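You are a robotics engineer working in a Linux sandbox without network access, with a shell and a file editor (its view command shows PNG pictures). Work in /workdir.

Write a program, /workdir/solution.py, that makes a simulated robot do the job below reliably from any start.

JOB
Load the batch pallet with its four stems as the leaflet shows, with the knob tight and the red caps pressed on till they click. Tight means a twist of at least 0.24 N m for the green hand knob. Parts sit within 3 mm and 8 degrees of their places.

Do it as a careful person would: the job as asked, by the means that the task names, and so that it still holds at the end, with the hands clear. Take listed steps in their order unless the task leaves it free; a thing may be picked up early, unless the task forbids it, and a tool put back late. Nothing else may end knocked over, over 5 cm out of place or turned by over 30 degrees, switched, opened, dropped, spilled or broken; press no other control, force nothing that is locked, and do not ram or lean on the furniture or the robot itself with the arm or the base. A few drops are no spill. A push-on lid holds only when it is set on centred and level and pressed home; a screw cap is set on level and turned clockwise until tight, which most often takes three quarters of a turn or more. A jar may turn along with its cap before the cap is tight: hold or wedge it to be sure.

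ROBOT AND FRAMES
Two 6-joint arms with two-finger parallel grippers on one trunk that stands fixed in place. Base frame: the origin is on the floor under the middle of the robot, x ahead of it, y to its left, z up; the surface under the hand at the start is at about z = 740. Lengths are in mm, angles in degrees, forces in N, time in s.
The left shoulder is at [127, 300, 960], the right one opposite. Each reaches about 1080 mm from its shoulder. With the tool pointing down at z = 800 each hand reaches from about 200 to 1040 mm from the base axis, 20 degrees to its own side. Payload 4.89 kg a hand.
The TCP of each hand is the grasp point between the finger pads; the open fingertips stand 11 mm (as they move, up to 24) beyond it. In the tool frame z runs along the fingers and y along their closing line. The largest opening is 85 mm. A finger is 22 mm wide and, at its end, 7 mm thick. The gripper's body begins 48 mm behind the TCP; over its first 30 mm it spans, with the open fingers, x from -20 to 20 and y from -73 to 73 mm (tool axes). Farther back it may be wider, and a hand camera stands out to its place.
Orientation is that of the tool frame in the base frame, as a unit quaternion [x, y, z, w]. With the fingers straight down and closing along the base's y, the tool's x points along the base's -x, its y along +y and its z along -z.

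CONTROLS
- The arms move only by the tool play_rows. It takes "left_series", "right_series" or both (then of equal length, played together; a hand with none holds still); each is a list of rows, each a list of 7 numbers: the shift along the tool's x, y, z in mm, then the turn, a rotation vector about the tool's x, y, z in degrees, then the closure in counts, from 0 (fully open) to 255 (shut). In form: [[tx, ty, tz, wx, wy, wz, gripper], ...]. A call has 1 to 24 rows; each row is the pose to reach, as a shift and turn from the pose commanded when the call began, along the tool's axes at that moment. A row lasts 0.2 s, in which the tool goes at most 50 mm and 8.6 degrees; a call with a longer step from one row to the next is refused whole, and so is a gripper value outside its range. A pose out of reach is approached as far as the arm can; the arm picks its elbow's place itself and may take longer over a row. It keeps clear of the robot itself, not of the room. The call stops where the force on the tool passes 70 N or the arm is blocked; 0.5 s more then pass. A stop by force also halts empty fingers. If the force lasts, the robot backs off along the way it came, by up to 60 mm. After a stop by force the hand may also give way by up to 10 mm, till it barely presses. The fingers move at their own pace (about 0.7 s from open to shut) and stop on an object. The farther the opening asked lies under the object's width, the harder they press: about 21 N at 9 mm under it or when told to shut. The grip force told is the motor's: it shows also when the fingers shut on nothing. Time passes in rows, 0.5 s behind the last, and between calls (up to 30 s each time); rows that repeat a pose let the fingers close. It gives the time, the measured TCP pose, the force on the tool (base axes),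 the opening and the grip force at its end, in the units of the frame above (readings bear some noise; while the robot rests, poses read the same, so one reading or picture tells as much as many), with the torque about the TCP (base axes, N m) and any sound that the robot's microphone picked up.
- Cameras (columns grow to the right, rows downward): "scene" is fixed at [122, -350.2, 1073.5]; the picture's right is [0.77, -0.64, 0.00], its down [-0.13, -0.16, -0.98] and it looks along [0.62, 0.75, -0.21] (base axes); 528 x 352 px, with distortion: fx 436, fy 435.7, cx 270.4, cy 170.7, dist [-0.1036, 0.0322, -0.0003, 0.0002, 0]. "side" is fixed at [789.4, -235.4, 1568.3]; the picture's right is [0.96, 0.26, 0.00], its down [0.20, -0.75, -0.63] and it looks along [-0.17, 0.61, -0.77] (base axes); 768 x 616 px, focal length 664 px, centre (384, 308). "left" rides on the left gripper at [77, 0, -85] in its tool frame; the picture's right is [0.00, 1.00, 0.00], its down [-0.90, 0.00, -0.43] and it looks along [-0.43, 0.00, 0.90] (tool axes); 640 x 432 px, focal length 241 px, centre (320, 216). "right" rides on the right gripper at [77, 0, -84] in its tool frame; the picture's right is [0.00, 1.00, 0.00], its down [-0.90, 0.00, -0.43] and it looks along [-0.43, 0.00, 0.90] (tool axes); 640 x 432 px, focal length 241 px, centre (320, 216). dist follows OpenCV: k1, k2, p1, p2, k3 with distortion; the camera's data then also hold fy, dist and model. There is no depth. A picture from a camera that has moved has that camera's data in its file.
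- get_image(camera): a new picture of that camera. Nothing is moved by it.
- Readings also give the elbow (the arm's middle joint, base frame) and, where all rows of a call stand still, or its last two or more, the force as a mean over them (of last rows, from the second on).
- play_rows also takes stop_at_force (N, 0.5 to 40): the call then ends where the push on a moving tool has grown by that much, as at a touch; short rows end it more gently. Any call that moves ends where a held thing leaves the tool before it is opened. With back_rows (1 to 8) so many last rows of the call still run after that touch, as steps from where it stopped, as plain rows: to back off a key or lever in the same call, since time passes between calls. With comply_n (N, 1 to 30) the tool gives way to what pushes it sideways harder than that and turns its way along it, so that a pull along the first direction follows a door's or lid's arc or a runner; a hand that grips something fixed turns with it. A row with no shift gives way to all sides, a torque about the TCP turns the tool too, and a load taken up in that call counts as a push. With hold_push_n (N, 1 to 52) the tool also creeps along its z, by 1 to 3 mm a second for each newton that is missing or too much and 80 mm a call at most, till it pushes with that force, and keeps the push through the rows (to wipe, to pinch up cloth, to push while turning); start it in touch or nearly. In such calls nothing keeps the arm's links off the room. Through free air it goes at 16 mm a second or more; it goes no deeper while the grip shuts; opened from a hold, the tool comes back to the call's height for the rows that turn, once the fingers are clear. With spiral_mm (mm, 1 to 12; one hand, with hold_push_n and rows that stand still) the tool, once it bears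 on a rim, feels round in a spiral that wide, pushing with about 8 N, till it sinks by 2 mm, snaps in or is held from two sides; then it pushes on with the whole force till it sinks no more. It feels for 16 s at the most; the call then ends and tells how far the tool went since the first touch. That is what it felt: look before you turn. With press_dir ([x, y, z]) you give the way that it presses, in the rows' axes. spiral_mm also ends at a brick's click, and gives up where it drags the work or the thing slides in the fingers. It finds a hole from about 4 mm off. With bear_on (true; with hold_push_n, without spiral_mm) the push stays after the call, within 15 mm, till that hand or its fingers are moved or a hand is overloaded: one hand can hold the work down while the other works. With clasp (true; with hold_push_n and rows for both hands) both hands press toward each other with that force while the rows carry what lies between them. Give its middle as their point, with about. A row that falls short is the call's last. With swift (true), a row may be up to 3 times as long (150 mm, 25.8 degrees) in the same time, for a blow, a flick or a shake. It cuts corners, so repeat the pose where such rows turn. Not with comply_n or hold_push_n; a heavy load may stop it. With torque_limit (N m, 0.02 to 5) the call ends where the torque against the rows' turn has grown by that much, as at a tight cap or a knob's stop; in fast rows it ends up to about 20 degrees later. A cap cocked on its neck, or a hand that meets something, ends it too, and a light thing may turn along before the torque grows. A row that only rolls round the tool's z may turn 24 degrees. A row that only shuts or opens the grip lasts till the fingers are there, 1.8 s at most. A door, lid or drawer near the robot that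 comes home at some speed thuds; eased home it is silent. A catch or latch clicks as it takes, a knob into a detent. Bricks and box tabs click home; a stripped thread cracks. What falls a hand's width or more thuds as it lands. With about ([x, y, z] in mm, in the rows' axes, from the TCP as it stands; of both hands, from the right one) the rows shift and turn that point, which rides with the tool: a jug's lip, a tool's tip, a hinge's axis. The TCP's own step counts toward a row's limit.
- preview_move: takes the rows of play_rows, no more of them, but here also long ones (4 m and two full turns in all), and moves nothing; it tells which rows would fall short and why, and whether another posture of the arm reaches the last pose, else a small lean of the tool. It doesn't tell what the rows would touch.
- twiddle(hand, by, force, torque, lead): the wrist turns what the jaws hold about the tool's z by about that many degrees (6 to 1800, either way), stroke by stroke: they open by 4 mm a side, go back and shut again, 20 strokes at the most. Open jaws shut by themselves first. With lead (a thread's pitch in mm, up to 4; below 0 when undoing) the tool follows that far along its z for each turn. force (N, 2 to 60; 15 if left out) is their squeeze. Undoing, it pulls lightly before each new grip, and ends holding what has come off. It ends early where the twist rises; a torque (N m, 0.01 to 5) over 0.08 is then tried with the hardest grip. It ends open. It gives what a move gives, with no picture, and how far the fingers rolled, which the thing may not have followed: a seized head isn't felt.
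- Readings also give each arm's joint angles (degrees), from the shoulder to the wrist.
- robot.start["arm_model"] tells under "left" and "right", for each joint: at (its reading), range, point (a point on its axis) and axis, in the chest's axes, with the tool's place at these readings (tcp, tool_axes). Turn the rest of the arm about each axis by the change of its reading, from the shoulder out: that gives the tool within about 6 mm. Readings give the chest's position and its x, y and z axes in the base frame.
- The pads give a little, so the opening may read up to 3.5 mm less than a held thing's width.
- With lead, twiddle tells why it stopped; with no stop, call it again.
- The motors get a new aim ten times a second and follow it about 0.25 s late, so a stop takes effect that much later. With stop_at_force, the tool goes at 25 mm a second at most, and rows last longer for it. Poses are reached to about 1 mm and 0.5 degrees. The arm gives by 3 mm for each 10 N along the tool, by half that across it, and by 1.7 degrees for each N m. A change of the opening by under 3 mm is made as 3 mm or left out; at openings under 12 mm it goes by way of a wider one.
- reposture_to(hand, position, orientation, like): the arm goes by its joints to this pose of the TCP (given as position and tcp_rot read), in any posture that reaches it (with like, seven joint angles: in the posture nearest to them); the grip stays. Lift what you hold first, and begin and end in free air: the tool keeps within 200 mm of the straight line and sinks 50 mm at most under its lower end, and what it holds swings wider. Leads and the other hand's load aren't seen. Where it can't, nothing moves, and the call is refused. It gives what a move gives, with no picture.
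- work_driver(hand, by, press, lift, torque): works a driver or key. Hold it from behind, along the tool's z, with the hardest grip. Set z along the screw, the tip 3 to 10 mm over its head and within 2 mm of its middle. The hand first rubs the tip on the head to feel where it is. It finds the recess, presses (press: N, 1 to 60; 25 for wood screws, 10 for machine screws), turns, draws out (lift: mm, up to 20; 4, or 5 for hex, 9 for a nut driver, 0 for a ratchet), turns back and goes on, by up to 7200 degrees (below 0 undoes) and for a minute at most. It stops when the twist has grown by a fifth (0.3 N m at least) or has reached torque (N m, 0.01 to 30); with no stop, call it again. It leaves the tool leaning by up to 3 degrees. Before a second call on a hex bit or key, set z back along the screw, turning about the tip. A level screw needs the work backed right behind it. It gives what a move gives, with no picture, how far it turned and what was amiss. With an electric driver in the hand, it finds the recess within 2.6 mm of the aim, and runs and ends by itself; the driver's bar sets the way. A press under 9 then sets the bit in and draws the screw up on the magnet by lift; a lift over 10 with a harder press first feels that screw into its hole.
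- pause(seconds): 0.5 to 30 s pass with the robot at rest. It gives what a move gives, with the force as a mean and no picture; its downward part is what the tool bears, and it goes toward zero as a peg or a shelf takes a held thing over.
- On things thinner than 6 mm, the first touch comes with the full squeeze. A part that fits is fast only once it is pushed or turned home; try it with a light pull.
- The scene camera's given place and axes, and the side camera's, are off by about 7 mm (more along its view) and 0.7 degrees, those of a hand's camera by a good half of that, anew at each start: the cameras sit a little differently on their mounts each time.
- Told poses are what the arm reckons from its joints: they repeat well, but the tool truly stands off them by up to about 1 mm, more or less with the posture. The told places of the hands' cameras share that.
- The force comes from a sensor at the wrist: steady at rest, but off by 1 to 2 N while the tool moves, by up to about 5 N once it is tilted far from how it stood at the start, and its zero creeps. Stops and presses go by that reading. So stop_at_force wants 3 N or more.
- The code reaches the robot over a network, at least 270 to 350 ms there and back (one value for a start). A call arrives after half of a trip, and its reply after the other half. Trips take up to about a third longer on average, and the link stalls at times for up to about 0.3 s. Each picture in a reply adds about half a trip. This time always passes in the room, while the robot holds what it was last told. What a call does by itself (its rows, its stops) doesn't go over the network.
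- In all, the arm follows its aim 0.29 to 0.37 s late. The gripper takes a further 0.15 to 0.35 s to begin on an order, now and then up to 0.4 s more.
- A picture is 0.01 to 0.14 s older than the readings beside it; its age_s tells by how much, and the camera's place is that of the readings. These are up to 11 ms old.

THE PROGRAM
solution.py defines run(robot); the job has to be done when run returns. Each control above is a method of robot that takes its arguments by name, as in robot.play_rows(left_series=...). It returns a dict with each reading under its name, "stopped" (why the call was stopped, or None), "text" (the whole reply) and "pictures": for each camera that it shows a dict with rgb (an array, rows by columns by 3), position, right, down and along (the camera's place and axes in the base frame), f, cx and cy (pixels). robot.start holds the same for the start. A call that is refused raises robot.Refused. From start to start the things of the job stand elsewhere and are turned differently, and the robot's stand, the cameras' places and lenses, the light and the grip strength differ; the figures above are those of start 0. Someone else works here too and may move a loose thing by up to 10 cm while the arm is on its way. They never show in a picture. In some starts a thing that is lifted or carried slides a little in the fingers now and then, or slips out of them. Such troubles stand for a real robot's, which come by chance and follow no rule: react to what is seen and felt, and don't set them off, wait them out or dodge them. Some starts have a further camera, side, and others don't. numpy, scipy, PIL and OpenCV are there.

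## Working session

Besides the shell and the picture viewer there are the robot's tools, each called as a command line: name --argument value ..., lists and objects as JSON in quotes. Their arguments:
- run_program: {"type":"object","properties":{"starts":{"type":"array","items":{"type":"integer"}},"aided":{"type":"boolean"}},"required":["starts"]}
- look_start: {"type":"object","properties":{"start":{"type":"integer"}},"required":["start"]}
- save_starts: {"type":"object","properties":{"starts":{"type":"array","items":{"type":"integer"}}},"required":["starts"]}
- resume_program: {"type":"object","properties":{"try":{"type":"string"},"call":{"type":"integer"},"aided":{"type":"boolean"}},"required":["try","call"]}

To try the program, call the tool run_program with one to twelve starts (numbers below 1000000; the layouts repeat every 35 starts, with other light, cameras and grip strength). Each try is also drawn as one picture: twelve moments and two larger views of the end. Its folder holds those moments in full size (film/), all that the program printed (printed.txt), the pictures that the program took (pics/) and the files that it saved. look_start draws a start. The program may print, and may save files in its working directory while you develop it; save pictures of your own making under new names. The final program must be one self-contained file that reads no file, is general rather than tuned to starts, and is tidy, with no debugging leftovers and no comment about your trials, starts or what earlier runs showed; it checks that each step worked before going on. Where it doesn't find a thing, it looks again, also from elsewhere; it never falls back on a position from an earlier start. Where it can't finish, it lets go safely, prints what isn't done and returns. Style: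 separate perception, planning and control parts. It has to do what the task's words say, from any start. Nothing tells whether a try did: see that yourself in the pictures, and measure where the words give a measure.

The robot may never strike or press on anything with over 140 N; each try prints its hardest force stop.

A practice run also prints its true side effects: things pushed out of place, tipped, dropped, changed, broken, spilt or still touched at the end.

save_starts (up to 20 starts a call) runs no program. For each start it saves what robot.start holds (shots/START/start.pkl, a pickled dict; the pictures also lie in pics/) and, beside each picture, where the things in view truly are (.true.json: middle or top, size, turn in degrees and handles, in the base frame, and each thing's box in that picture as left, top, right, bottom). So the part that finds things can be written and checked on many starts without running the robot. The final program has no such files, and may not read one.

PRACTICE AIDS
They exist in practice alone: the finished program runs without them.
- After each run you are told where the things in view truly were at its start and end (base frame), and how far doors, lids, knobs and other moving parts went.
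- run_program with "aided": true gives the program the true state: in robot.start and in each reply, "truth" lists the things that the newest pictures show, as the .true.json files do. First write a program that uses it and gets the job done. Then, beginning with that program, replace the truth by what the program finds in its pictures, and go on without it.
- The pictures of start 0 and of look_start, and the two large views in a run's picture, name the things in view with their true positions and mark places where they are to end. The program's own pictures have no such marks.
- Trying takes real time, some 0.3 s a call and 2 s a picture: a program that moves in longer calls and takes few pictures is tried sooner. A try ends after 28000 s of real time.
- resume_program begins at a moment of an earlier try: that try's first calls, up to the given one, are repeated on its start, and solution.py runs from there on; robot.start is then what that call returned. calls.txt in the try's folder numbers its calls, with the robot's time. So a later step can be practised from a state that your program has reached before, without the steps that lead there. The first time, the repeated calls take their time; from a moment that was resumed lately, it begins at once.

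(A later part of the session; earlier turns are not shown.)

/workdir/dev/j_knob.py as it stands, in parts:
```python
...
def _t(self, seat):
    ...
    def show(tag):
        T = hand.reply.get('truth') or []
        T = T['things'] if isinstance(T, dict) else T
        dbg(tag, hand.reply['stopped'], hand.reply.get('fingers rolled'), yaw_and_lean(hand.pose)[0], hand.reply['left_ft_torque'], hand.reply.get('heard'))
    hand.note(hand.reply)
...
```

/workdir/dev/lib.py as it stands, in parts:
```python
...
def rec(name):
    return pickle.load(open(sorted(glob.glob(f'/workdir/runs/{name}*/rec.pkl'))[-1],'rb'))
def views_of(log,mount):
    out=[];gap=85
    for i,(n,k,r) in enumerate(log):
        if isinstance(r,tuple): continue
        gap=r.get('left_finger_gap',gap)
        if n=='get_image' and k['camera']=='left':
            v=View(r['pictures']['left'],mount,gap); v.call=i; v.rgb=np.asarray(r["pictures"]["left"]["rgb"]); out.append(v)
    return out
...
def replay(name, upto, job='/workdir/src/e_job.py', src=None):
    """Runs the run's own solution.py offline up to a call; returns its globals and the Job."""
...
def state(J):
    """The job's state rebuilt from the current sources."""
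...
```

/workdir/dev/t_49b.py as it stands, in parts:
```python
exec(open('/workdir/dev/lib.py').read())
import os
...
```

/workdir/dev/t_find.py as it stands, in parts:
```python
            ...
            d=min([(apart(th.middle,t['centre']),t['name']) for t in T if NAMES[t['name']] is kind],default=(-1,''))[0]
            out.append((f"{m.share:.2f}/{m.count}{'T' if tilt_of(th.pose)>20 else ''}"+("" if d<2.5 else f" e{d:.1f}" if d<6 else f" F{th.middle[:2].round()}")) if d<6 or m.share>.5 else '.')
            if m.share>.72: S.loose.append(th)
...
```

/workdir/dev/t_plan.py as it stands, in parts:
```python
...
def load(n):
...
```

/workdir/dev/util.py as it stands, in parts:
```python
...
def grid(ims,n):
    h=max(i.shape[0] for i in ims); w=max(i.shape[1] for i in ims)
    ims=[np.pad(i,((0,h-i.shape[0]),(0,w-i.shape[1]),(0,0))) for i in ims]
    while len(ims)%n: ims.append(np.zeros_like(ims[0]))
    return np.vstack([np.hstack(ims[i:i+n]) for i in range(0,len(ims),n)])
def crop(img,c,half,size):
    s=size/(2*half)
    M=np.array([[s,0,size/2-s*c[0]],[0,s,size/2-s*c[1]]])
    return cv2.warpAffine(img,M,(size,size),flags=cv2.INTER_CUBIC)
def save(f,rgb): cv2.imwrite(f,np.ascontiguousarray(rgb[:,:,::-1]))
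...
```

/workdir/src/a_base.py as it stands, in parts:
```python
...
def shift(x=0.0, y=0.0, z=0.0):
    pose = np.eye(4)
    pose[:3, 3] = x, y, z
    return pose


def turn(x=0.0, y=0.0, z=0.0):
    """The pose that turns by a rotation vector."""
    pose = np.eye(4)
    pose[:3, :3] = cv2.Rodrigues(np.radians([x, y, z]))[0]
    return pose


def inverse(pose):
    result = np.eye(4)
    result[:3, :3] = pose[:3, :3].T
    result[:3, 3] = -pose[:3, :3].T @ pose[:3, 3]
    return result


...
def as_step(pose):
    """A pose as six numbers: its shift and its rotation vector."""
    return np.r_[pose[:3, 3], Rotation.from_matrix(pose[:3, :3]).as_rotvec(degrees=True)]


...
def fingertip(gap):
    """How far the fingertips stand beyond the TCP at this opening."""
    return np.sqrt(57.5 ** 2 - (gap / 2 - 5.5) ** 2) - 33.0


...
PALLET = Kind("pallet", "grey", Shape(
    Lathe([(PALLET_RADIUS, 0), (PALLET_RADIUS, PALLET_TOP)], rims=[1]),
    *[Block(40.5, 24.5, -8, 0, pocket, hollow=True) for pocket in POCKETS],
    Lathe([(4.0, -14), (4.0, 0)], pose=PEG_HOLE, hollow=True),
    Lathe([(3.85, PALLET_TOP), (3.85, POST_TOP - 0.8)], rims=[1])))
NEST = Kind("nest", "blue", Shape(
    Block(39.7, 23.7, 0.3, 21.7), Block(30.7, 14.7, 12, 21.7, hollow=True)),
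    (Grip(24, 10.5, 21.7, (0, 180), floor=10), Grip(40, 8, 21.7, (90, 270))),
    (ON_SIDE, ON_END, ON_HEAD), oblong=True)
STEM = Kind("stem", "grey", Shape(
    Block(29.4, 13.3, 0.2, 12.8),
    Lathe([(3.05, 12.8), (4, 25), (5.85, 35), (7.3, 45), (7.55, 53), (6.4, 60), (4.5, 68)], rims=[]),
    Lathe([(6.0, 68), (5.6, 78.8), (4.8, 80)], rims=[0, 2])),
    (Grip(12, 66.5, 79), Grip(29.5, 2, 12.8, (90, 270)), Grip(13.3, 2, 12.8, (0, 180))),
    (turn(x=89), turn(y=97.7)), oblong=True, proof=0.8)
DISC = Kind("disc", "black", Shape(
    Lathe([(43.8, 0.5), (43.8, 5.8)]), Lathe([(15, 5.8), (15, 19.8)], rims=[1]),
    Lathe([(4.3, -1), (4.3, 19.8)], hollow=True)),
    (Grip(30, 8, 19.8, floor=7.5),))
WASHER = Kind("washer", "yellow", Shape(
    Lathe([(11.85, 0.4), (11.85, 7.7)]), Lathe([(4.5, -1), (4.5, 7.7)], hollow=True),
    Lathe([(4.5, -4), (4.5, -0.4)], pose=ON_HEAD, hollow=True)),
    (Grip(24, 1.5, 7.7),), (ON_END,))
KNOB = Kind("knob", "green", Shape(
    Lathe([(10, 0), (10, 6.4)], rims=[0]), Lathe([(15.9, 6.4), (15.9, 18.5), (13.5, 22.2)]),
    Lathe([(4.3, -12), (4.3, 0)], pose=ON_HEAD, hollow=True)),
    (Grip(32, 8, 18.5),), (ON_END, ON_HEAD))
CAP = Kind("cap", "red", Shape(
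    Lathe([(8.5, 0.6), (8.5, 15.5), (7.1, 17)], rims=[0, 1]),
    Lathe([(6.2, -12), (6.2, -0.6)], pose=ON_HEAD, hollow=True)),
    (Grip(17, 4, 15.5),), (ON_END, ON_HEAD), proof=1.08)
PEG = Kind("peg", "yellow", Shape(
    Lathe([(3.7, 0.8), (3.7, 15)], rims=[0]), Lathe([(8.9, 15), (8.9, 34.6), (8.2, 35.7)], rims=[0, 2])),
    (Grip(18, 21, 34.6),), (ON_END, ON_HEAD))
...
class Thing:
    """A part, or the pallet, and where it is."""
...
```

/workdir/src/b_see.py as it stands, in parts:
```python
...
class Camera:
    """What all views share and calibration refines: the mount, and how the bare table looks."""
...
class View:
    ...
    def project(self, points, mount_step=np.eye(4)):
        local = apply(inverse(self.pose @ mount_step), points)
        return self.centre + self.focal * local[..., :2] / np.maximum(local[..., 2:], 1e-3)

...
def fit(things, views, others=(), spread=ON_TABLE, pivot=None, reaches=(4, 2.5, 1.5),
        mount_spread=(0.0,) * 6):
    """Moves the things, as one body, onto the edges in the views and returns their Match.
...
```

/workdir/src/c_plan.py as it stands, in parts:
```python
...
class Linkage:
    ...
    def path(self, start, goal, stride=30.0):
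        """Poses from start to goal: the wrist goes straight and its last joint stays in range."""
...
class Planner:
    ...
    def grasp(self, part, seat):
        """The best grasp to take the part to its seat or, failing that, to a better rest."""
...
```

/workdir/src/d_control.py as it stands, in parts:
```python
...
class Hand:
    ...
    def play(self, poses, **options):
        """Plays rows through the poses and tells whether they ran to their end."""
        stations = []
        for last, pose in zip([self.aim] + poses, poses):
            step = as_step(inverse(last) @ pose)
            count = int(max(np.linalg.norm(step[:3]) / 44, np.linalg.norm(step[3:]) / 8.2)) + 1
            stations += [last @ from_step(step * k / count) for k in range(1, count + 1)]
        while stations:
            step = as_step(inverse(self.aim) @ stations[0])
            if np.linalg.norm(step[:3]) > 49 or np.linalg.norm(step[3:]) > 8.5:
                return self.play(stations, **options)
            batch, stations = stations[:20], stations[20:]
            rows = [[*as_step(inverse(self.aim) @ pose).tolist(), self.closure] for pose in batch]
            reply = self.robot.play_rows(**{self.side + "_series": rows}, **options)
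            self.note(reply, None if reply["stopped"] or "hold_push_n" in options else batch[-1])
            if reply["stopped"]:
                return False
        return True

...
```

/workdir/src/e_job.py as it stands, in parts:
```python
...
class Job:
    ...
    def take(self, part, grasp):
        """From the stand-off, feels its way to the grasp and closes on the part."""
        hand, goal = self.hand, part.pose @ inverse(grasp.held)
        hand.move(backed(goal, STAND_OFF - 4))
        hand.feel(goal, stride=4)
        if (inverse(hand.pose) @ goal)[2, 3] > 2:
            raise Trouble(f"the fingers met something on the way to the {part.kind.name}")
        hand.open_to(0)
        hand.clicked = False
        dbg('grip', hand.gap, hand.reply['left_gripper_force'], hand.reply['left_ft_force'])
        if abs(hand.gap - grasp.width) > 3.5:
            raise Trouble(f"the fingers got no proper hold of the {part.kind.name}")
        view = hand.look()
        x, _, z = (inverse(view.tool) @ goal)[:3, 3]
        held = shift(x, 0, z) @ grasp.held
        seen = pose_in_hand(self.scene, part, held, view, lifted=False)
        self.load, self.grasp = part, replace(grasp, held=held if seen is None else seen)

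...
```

View /tmp/a.png

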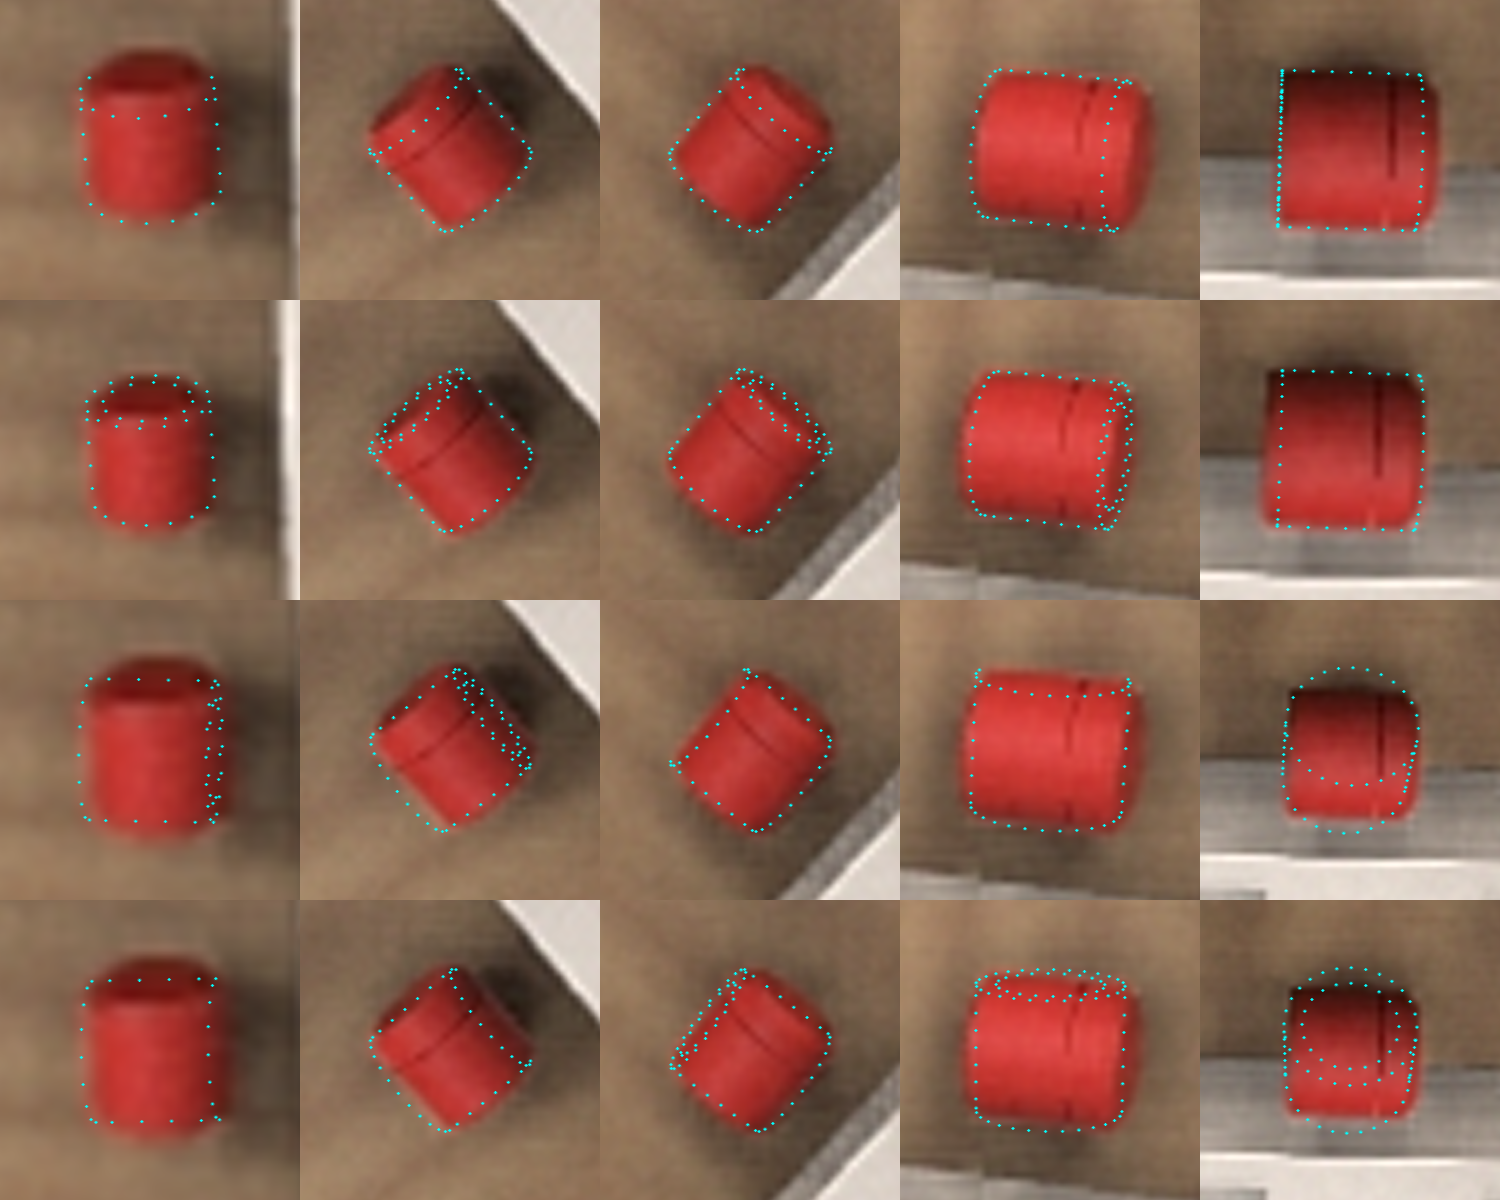

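```bash
cd /workdir; cat > dev/t_slips.py <<'E'
import pickle,glob,numpy as np,re
for f in sorted(glob.glob('/workdir/runs/0*/rec.pkl')):
    lg=f.replace('rec.pkl','log.txt')
    try: t=open(lg).read()
    except: continue
    if 'slipped out' not in t: continue
    log=pickle.load(open(f,'rb'))
    for i,(n,k,r) in enumerate(log):
        if not isinstance(r,tuple) and 'left the tool' in str(r.get('stopped')):
            p=log[i-1][2]; q=next(log[j][2] for j in range(i-1,0,-1) if 'left_position' in log[j][2])
            print(f.split('/')[-2],i,len(k['left_series']),r['stopped'][:60],q['left_position'],r['left_position'],round(r['clock']-q['clock'],1),r['clock'],r.get('heard'),q['left_finger_gap'])
E
python3 dev/t_slips.py; grep -v "sits\|assembly" runs/022_start40/log.txt | awk -F'[][]' '($2>=55 && $2<=100) || ($2>=180 && $2<=270)' | cut -c1-130; python3 -c "
import json,glob
print(json.load(open(glob.glob('/workdir/shots/0/pics/*side*.true.json')[0]))['things'][3])"
```

```text
019_start27 154 18 stopped in row 4 (left hand): the held thing left the tool;  [418.3, 49.8, 831.4] [433.5, 85.0, 873.5] 2.2 315.6 None 11.8
022_start40 65 14 stopped in row 10 (left hand): the held thing left the tool; [721.5, 566.7, 774.5] [672.6, 471.4, 816.6] 3.7 168.8 None 24.0
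022_start43 302 18 stopped in row 4 (left hand): the held thing left the tool;  [705.9, 87.7, 769.0] [697.8, 129.7, 811.3] 2.2 776.5 None 17.1
022_start49 313 16 stopped in row 6 (left hand): the held thing left the tool;  [751.3, 112.9, 769.6] [670.1, 177.5, 811.3] 2.8 817.2 None 16.7
[57] pick nest [720.3 567.0 751.2] [82.2 [0.00 -0.00]] 41 True
[60]    part nest 1.00/136 [0.46 0.52 0.00 0.00 0.00 0.22]
[60]    evidence nest [719.9 567.5 751.2] 0.00 1.00/136 1.45
[63] grip 24.0 24.8 [1.3, 0.3, -0.2]
[64]    in hand 0.87 0.94/145 [-0.14 0.34 0.21 -0.00 -0.87 0.38]
[64] insert nest [-2.6 [0.04 0.87]]
[65] TROUBLE the part slipped out of the fingers
[78]    evidence nest [693.1 497.4 751.2] 0.00 0.89/275 1.28
[78] loose [('disc', [464.0, 279.0, 750.0], 0), ('nest', [690.0, 707.0, 751.0], 0), ('nest', [606.0, 762.0, 751.0], 0), ('peg', [5
[78] pick nest [693.1 497.4 751.2] [40.5 [0.00 -0.00]] 41 True
[81]    part nest 1.00/136 [0.17 0.19 0.00 0.00 0.00 -0.27]
[81]    evidence nest [693.1 497.6 751.2] 0.00 1.00/136 1.44
[84] grip 24.0 24.9 [0.8, -0.2, 0.3]
[85]    in hand 0.69 0.94/134 [0.28 0.42 0.10 0.00 -0.67 0.18]
[85] insert nest [-2.3 [0.03 0.67]]
[88]    in hand 0.91 0.93/145 [0.02 -0.09 0.04 0.00 -0.23 -0.12]
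[90] peck -0.40 [1.2, -0.4, 0.8] None
[90] height -0.40
[93] pick nest [690.2 706.6 751.2] [-18.9 [-0.00 -0.00]] 41 True
[96]    part nest 1.00/136 [-0.34 0.06 0.00 0.00 0.00 -0.03]
[96]    evidence nest [690.5 706.4 751.2] 0.00 1.00/136 1.44
[99] grip 24.0 25.2 [1.0, -0.4, 0.3]
[100]    in hand 0.94 0.92/145 [-0.14 0.21 0.09 0.00 -0.65 -0.38]
[100] insert nest [88.4 [-0.65 0.02]]
[182] pick stem [745.8 33.2 780.4] [84.4 [0.00 -0.00]] 29 True
[185]    part stem 0.64/109 [0.24 0.10 0.00 0.00 0.00 -0.50]
[185]    evidence stem [745.7 33.5 780.4] 0.00 0.64/109 0.90
[188] grip 12.0 25.1 [0.9, 0.8, 0.1]
[189]    in hand 0.63 0.78/129 [0.51 0.36 0.01 0.00 1.06 0.12]
[189] insert stem [-1.56 [-0.03 -1.06]]
[191]    in hand 0.92 0.93/129 [-0.01 0.03 -0.04 0.00 -0.37 0.74]
[194]    in hand 0.96 0.95/130 [-0.01 0.10 -0.04 0.00 -0.36 -0.24]
[197] corner [-1 1] 8.7 [0.8, 1.7, -0.1]
[198] height 10.6
[201]    in hand 0.47 0.77/135 [-0.02 0.41 -1.28 -0.00 1.72 -0.58]
[204] corner [-1 1] 7.4 [1.1, 1.3, -0.4]
[205] height 9.4
[208]    in hand 0.71 0.84/142 [-0.02 0.20 0.22 0.00 0.60 0.83]
[211] corner [1 1] 7.7 [1.5, 1.7, 0.1]
[212] height 9.1
[213] TROUBLE the stem didn't go into its seat
[219] insert stem [-1.47 [-0.09 -3.4]]
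[222]    in hand 0.72 0.80/141 [-0.02 0.19 -0.15 0.00 -0.58 0.43]
[225] corner [-1 1] 7.5 [0.5, 2.1, -0.3]
[226] height 9.7
[229]    in hand 0.53 0.69/143 [-0.02 0.16 -0.01 -0.00 2.1 -1.49]
[232] corner [-1 1] 7.6 [0.2, 1.1, -0.6]
[233] height 9.6
[236]    in hand 0.64 0.62/143 [-0.01 0.25 0.09 0.00 0.01 1.38]
[239] corner [1 -1] 7.9 [2.0, -0.9, -1.0]
[240] height 9.6
[241] TROUBLE the stem didn't go into its seat
[247] set down [460.0 539.9 740.3]
[249]    in hand 0.34 0.98/153 [-0.02 -0.77 -1.06 0.00 -3.0 8.7]
[255]    part stem 0.90/127 [0.42 -0.66 0.00 0.00 0.00 0.16]
[255]    evidence stem [460.4 539.2 780.4] 0.00 0.90/127 1.16
[255] pick stem [460.4 539.2 780.4] [0.16 [0.00 -0.00]] 29 True
[258]    part stem 0.83/109 [-0.06 0.00 0.00 0.00 0.00 0.76]
[258]    evidence stem [460.4 539.2 780.4] 0.00 0.83/109 1.11
[261] grip 12.0 25.1 [1.1, -0.1, 0.4]
[262]    in hand 0.67 0.94/128 [0.75 0.32 0.02 -0.00 0.13 0.33]
[262] insert stem [-2.2 [-0.00 -0.13]]
[265]    in hand 0.95 0.94/128 [-0.01 0.09 0.07 0.00 0.08 0.26]
[268] corner [-1 1] 7.6 [0.9, 0.6, -0.3]
[270] height -0.31
{'name': 'blue stem nest', 'centre': [691.0, 643.0, 751.0], 'size': [40.0, 24.0, 22.0], 'yaw': 128.0, 'tilt': 0, 'foot_top_z': [740.0, 762.0], 'box': [450, 206, 473, 232]}
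```

```bash
cd /workdir; awk -F'[][]' '($2>=189 && $2<=212) || ($2>=262 && $2<=270)' runs/022_start40/log.txt | cut -c1-130; cat > dev/t_40.py <<'E'
exec(open('/workdir/dev/lib.py').read())
log=rec('022_start40')
cam=Camera()
V={v.call:v for v in views_of(log,cam)}
ims=[]
for c in (189,191,194,201,208,222,229,236,249,265):
    v=V[c]; uv=v.project(v.tool[:3,3][None]+v.tool[:3,2]*85)[0]
    im=crop(v.rgb,uv,45,360).copy(); cv2.putText(im,str(c),(5,20),0,.7,(0,255,0),2); ims.append(im)
save('/tmp/a.png',grid(ims[:24],5))
for i in range(195,206):
    n,k,r=log[i]
    if n=='play_rows': print(i,len(k['left_series']),r['stopped'] and r['stopped'][:90],r['left_position'],r['left_ft_force'],r['left_ft_torque'])
E
python3 dev/t_40.py
```

```text
[189]    in hand 0.63 0.78/129 [0.51 0.36 0.01 0.00 1.06 0.12]
[189] insert stem [-1.56 [-0.03 -1.06]]
[191]    assembly 0.92/582 [0.27 -0.07 -0.03 0.00 0.00 0.07]
[191]    sits nest 0.99/67 [-0.20 0.15 -0.24 -0.27 0.07 0.29] 0.37 0.29
[191]    in hand 0.92 0.93/129 [-0.01 0.03 -0.04 0.00 -0.37 0.74]
[194]    assembly 0.93/604 [-0.26 0.22 0.15 0.00 0.00 -0.05]
[194]    sits nest 1.00/69 [0.09 -0.02 0.03 -0.49 0.37 0.61] 0.17 0.61
[194]    in hand 0.96 0.95/130 [-0.01 0.10 -0.04 0.00 -0.36 -0.24]
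[197] corner [-1 1] 8.7 [0.8, 1.7, -0.1]
[198] height 10.6
[201]    assembly 0.93/599 [0.24 0.10 -0.10 0.00 0.00 0.08]
[201]    sits nest 1.00/69 [-0.00 0.02 0.45 -0.15 0.15 0.22] 0.46 0.22
[201]    in hand 0.47 0.77/135 [-0.02 0.41 -1.28 -0.00 1.72 -0.58]
[204] corner [-1 1] 7.4 [1.1, 1.3, -0.4]
[205] height 9.4
[208]    assembly 0.92/599 [-0.02 -0.18 -0.16 0.00 0.00 -0.00]
[208]    sits nest 1.00/69 [-0.04 -0.02 0.29 -0.45 0.17 0.31] 0.29 0.48
[208]    in hand 0.71 0.84/142 [-0.02 0.20 0.22 0.00 0.60 0.83]
[211] corner [1 1] 7.7 [1.5, 1.7, 0.1]
[212] height 9.1
[262]    in hand 0.67 0.94/128 [0.75 0.32 0.02 -0.00 0.13 0.33]
[262] insert stem [-2.2 [-0.00 -0.13]]
[265]    assembly 0.94/601 [-0.11 0.24 -0.07 0.00 0.00 0.06]
[265]    sits nest 1.00/69 [0.27 -0.27 -0.13 -0.04 0.46 0.22] 0.47 0.47
[265]    in hand 0.95 0.94/128 [-0.01 0.09 0.07 0.00 0.08 0.26]
[268] corner [-1 1] 7.6 [0.9, 0.6, -0.3]
[270] height -0.31
195 2 None [547.8, 420.6, 870.1] [1.2, 1.0, -0.1] [-0.16, 0.15, 0.05]
196 6 stopped in row 6 (left hand): the force on the tool changed by as much as was asked; the c [547.4, 420.4, 866.7] [1.3, 0.1, 0.5] [0.02, 0.1, 0.03]
197 3 None [550.1, 419.0, 866.5] [0.8, 1.7, -0.1] [-0.07, 0.23, 0.05]
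198 8 stopped in row 6 (left hand): the force on the tool changed by as much as was asked; the c [546.8, 427.5, 867.6] [0.1, 0.9, 3.1] [0.11, 0.21, 0.02]
199 1 None [546.6, 426.7, 867.8] [1.1, 1.3, 0.3] [0.07, 0.15, -0.01]
200 5 None [542.6, 436.1, 882.9] [1.2, 0.5, -1.2] [-0.08, 0.15, -0.01]
202 2 None [546.5, 420.0, 871.3] [1.5, 1.0, -0.6] [-0.14, 0.22, 0.04]
203 6 stopped in row 6 (left hand): the force on the tool changed by as much as was asked; the c [547.0, 420.2, 866.5] [1.7, 0.8, 0.9] [-0.06, 0.2, 0.05]
204 3 None [549.4, 416.9, 867.1] [1.1, 1.3, -0.4] [-0.18, 0.16, 0.04]
205 8 stopped in row 8 (left hand): the force on the tool changed by as much as was asked; the c [544.2, 428.5, 867.7] [1.7, 0.3, -0.4] [-0.04, 0.21, 0.01]
```

View /tmp/a.png

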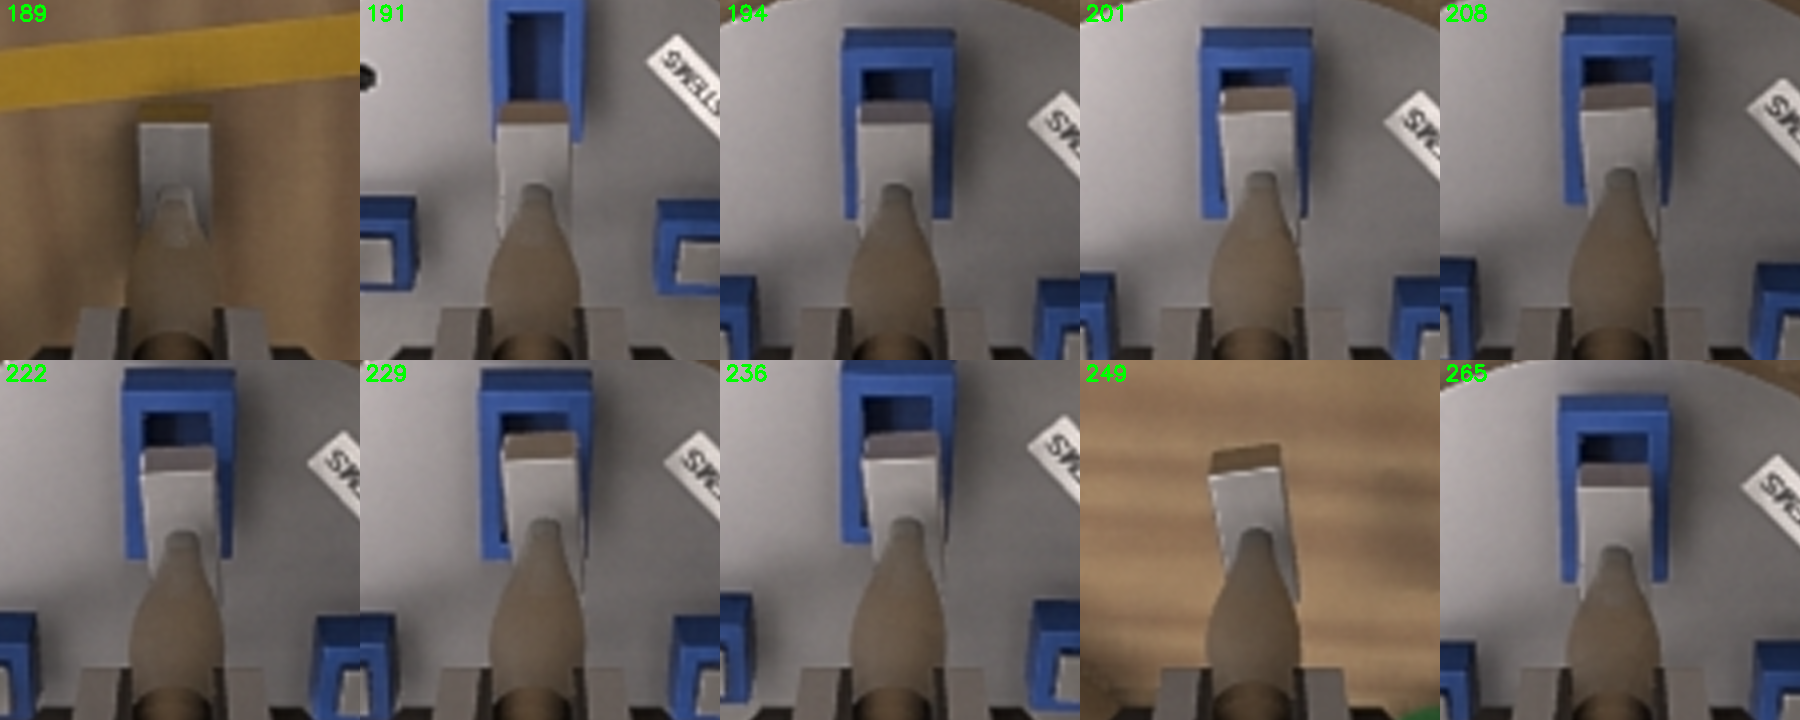

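```bash
cd /workdir; cat > dev/t_40b.py <<'E'
exec(open('/workdir/dev/lib.py').read())
import os
calls=(191,194,201,208,222,229,236,249)
if not os.path.exists('/tmp/s40.pkl'):
    G,J,log=replay('022_start40',196)
    sc,cam,load=state(J)
    pickle.dump((cam.mount,cam.wood,[(t.kind.name,t.pose) for t in sc.things if t is not load],J.grasp.held),open('/tmp/s40.pkl','wb'))
mount,wood,things,held=pickle.load(open('/tmp/s40.pkl','rb'))
kinds={k.name:k for k in (PALLET,NEST,STEM,DISC,WASHER,KNOB,CAP,PEG)}
others=[Thing(kinds[n],p) for n,p in things]
log=rec('022_start40'); cam=Camera(); cam.mount=mount; cam.wood=wood
V={v.call:v for v in views_of(log,cam)}
pads = shift(z=fingertip(20) - 6) @ turn(y=np.degrees(np.arctan2(held[0, 2], held[2, 2])))
for c in calls:
    view=V[c]; pivot=view.tool@pads; out=[]
    for tw in (-10,-5,0,5,10):
        f=Thing(STEM,view.tool@held@turn(z=tw))
        m=fit([f],[view],others,spread=(0.2,0.3,2.7,0,5,3),pivot=pivot)
        out.append(f"{m.share:.2f}/{m.count} "+str(as_step(inverse(pivot) @ f.pose @ inverse(held) @ pads)[[1,2,4,5]].round(1)))
    print(c,*out)
E
python3 dev/t_40b.py;  grep -v "sits\|assembly" runs/019_start27/log.txt | awk -F'[][]' '($2>=150 && $2<=200)' | cut -c1-110
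```

```text
Looking again: the part slipped out of the fingers.
191 0.86/129 [-0.   0.  -0.4 -2.1] 0.93/129 [-0.   0.  -0.4 -0.1] 0.93/129 [ 0.  -0.  -0.4  0.7] 0.93/133 [ 0.1 -0.1 -0.3  1.9] 0.93/136 [ 0.1 -0.1 -0.3  2.6]
194 0.92/128 [ 0.  -0.  -0.4 -1.6] 0.93/128 [ 0.1  0.  -0.4 -0.8] 0.95/130 [ 0.1 -0.  -0.4 -0.2] 0.92/133 [ 0.1 -0.  -0.3  2.4] 0.89/144 [ 0.1 -0.1 -0.3  3.3]
201 0.75/136 [ 0.4 -1.2  1.7 -3.1] 0.73/134 [ 0.4 -1.3  1.7 -2.4] 0.77/135 [ 0.4 -1.3  1.7 -0.6] 0.79/137 [ 0.4 -1.3  1.7  1.2] 0.73/157 [ 0.5 -1.3  1.8  3.1]
208 0.66/141 [ 0.5 -1.1  2.3 -3.4] 0.69/140 [ 0.5 -1.1  2.3 -2.4] 0.75/138 [ 0.5 -1.1  2.3 -0.9] 0.75/141 [ 0.5 -1.1  2.3  1.1] 0.69/162 [ 0.6 -1.2  2.3  2.9]
222 0.66/141 [ 0.5 -1.2  1.7 -3.4] 0.67/138 [ 0.5 -1.2  1.8 -2.6] 0.70/135 [ 0.5 -1.3  1.8 -1.8] 0.76/135 [ 0.6 -1.3  1.8 -0.6] 0.69/158 [ 0.6 -1.3  1.8  2.9]
229 0.53/150 [ 0.1 -1.1 -0.1 -5.5] 0.54/137 [ 0.1 -1.2 -0.2 -4.2] 0.53/135 [ 0.3 -1.   2.2 -2.8] 0.69/141 [ 0.5 -1.1  4.5 -1. ] 0.46/147 [-0.4 -0.8 -0.3 10.7]
236 0.51/151 [ 0.1 -1.2 -0.3 -5.1] 0.56/138 [ 0.1 -1.3 -0.3 -4.1] 0.54/135 [ 0.1 -1.3 -0.4 -2.1] 0.52/139 [ 0.5 -0.9  3.2 -0.8] 0.45/147 [-0.3 -1.  -0.6 11.3]
249 0.79/137 [ 0.1 -2.5  1.7  0.6] 0.86/152 [ 0.1 -2.5  1.6  5. ] 0.93/153 [ 0.1 -2.5  1.6  7. ] 0.97/151 [ 0.1 -2.5  1.6  8. ] 0.97/153 [ 0.  -2.6  1.6  8.8]
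[152] grip 11.8 35.7 [0.6, -0.5, 0.1]
[153]    in hand 0.98/127 [-0.06 -0.09 -0.02 -0.00 -0.04 0.14]
[153] insert stem [-64.9 [0.03 0.01]]
[154] TROUBLE the part slipped out of the fingers
[167]    identify stem [506.0 -82.0 740.5] [(0.39, 184), (0.45, 171), (0.47, 177)]
[167]    identify stem [484.0 -8.0 740.5] [(0.4, 190), (0.41, 184), (0.68, 177)]
[167]    identify stem [550.0 -118.0 740.5] [(0.35, 169), (0.41, 169), (0.48, 158)]
[167]    identify stem [510.0 -128.0 740.5] [(0.36, 173), (0.41, 169), (0.42, 158)]
[167]    identify stem [612.0 160.0 740.5] [(0.36, 127), (0.45, 120), (0.4, 101)]
[167]    identify stem [460.0 18.0 740.5] [(0.4, 196), (0.41, 184), (0.69, 177)]
[167]    identify stem [708.0 166.0 740.5] [(0.23, 112), (0.34, 102), (0.41, 110)]
[167]    identify stem [602.0 328.0 762.5] [(0.28, 127), (0.46, 87), (0.42, 83)]
[167]    identify stem [604.0 380.0 762.5] [(0.32, 76), (0.44, 91), (0.42, 69)]
[167]    identify stem [552.0 -80.0 740.5] [(0.36, 177), (0.46, 161), (0.42, 150)]
[167]    identify stem [622.0 264.0 740.5] [(0.3, 129), (0.39, 125), (0.37, 76)]
[167]    identify stem [590.0 70.0 740.5] [(0.21, 173), (0.38, 172), (0.29, 164)]
[167]    identify stem [590.0 98.0 740.5] [(0.24, 178), (0.29, 172), (0.29, 171)]
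[167]    identify stem [632.0 72.0 740.5] [(0.19, 171), (0.33, 155), (0.3, 165)]
[171]    identify stem [506.0 -82.0 740.5] [(0.48, 164), (0.39, 200), (0.36, 166)]
[171]    identify stem [508.0 -128.0 740.5] [(0.39, 177), (0.33, 146), (0.32, 134)]
[171]    identify stem [482.0 -6.0 740.5] [(0.39, 256), (0.34, 246), (0.58, 246)]
[171]    identify stem [454.0 22.0 740.5] [(0.26, 270), (0.34, 246), (0.58, 246)]
[171]    identify stem [550.0 -148.0 740.5] [(0.3, 120), (0.38, 113), (0.38, 110)]
[171]    identify stem [550.0 -114.0 740.5] [(0.33, 125), (0.34, 112), (0.41, 111)]
[171]    identify stem [612.0 240.0 740.5] [(0.4, 10), (0.3, 13), (0.0, 0)]
[171]    identify stem [612.0 156.0 740.5] [(0.23, 101), (0.29, 91), (0.3, 90)]
[171]    identify stem [634.0 102.0 740.5] [(0.19, 105), (0.36, 102), (0.39, 83)]
[171]    identify stem [588.0 70.0 740.5] [(0.27, 118), (0.34, 102), (0.46, 113)]
[171]    identify stem [632.0 70.0 740.5] [(0.32, 112), (0.32, 97), (0.4, 94)]
[171]    identify stem [670.0 166.0 740.5] [(0.2, 92), (0.3, 75), (0.27, 76)]
[171]    identify stem [710.0 222.0 740.5] [(0.2, 16), (0.33, 73), (0.33, 64)]
[171]    identify stem [588.0 98.0 740.5] [(0.24, 114), (0.36, 102), (0.43, 112)]
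[175]    identify stem [506.0 -82.0 740.5] [(0.48, 166), (0.34, 126), (0.35, 167)]
[175]    identify stem [508.0 -128.0 740.5] [(0.38, 182), (0.34, 140), (0.28, 110)]
[175]    identify stem [482.0 -6.0 740.5] [(0.36, 255), (0.37, 245), (0.61, 242)]
[175]    identify stem [454.0 22.0 740.5] [(0.25, 270), (0.41, 245), (0.61, 242)]
[175]    identify stem [550.0 -114.0 740.5] [(0.27, 125), (0.35, 112), (0.37, 110)]
[175]    identify stem [588.0 70.0 740.5] [(0.24, 113), (0.36, 102), (0.42, 108)]
[175]    identify stem [612.0 240.0 740.5] [(0.34, 12), (0.25, 12), (0.0, 0)]
[175]    identify stem [612.0 156.0 740.5] [(0.25, 100), (0.34, 88), (0.29, 91)]
[175]    identify stem [634.0 70.0 740.5] [(0.27, 106), (0.36, 97), (0.39, 74)]
[175]    identify stem [634.0 102.0 740.5] [(0.17, 105), (0.35, 102), (0.41, 83)]
[175]    identify stem [656.0 156.0 740.5] [(0.24, 102), (0.34, 90), (0.27, 70)]
[175]    identify stem [710.0 224.0 740.5] [(0.23, 14), (0.35, 74), (0.33, 64)]
[175]    identify stem [588.0 98.0 740.5] [(0.25, 112), (0.37, 100), (0.43, 112)]
[175]    identify stem [710.0 162.0 740.5] [(0.31, 70), (0.35, 69), (0.33, 62)]
[199]    identify stem [504.0 -82.0 740.5] [(0.36, 245), (0.44, 232), (0.47, 221)]
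[199]    identify stem [484.0 -10.0 740.5] [(0.35, 315), (0.45, 315), (0.74, 303)]
[199] loose [('disc', [332.0, 529.0, 750.0], 0), ('peg', [567.0, 228.0, 758.0], 0), ('knob', [446.0, 689.0, 75
[199] pick stem [528.3 -35.0 780.4] [92.0 [0.00 0.00]] 29 True
```

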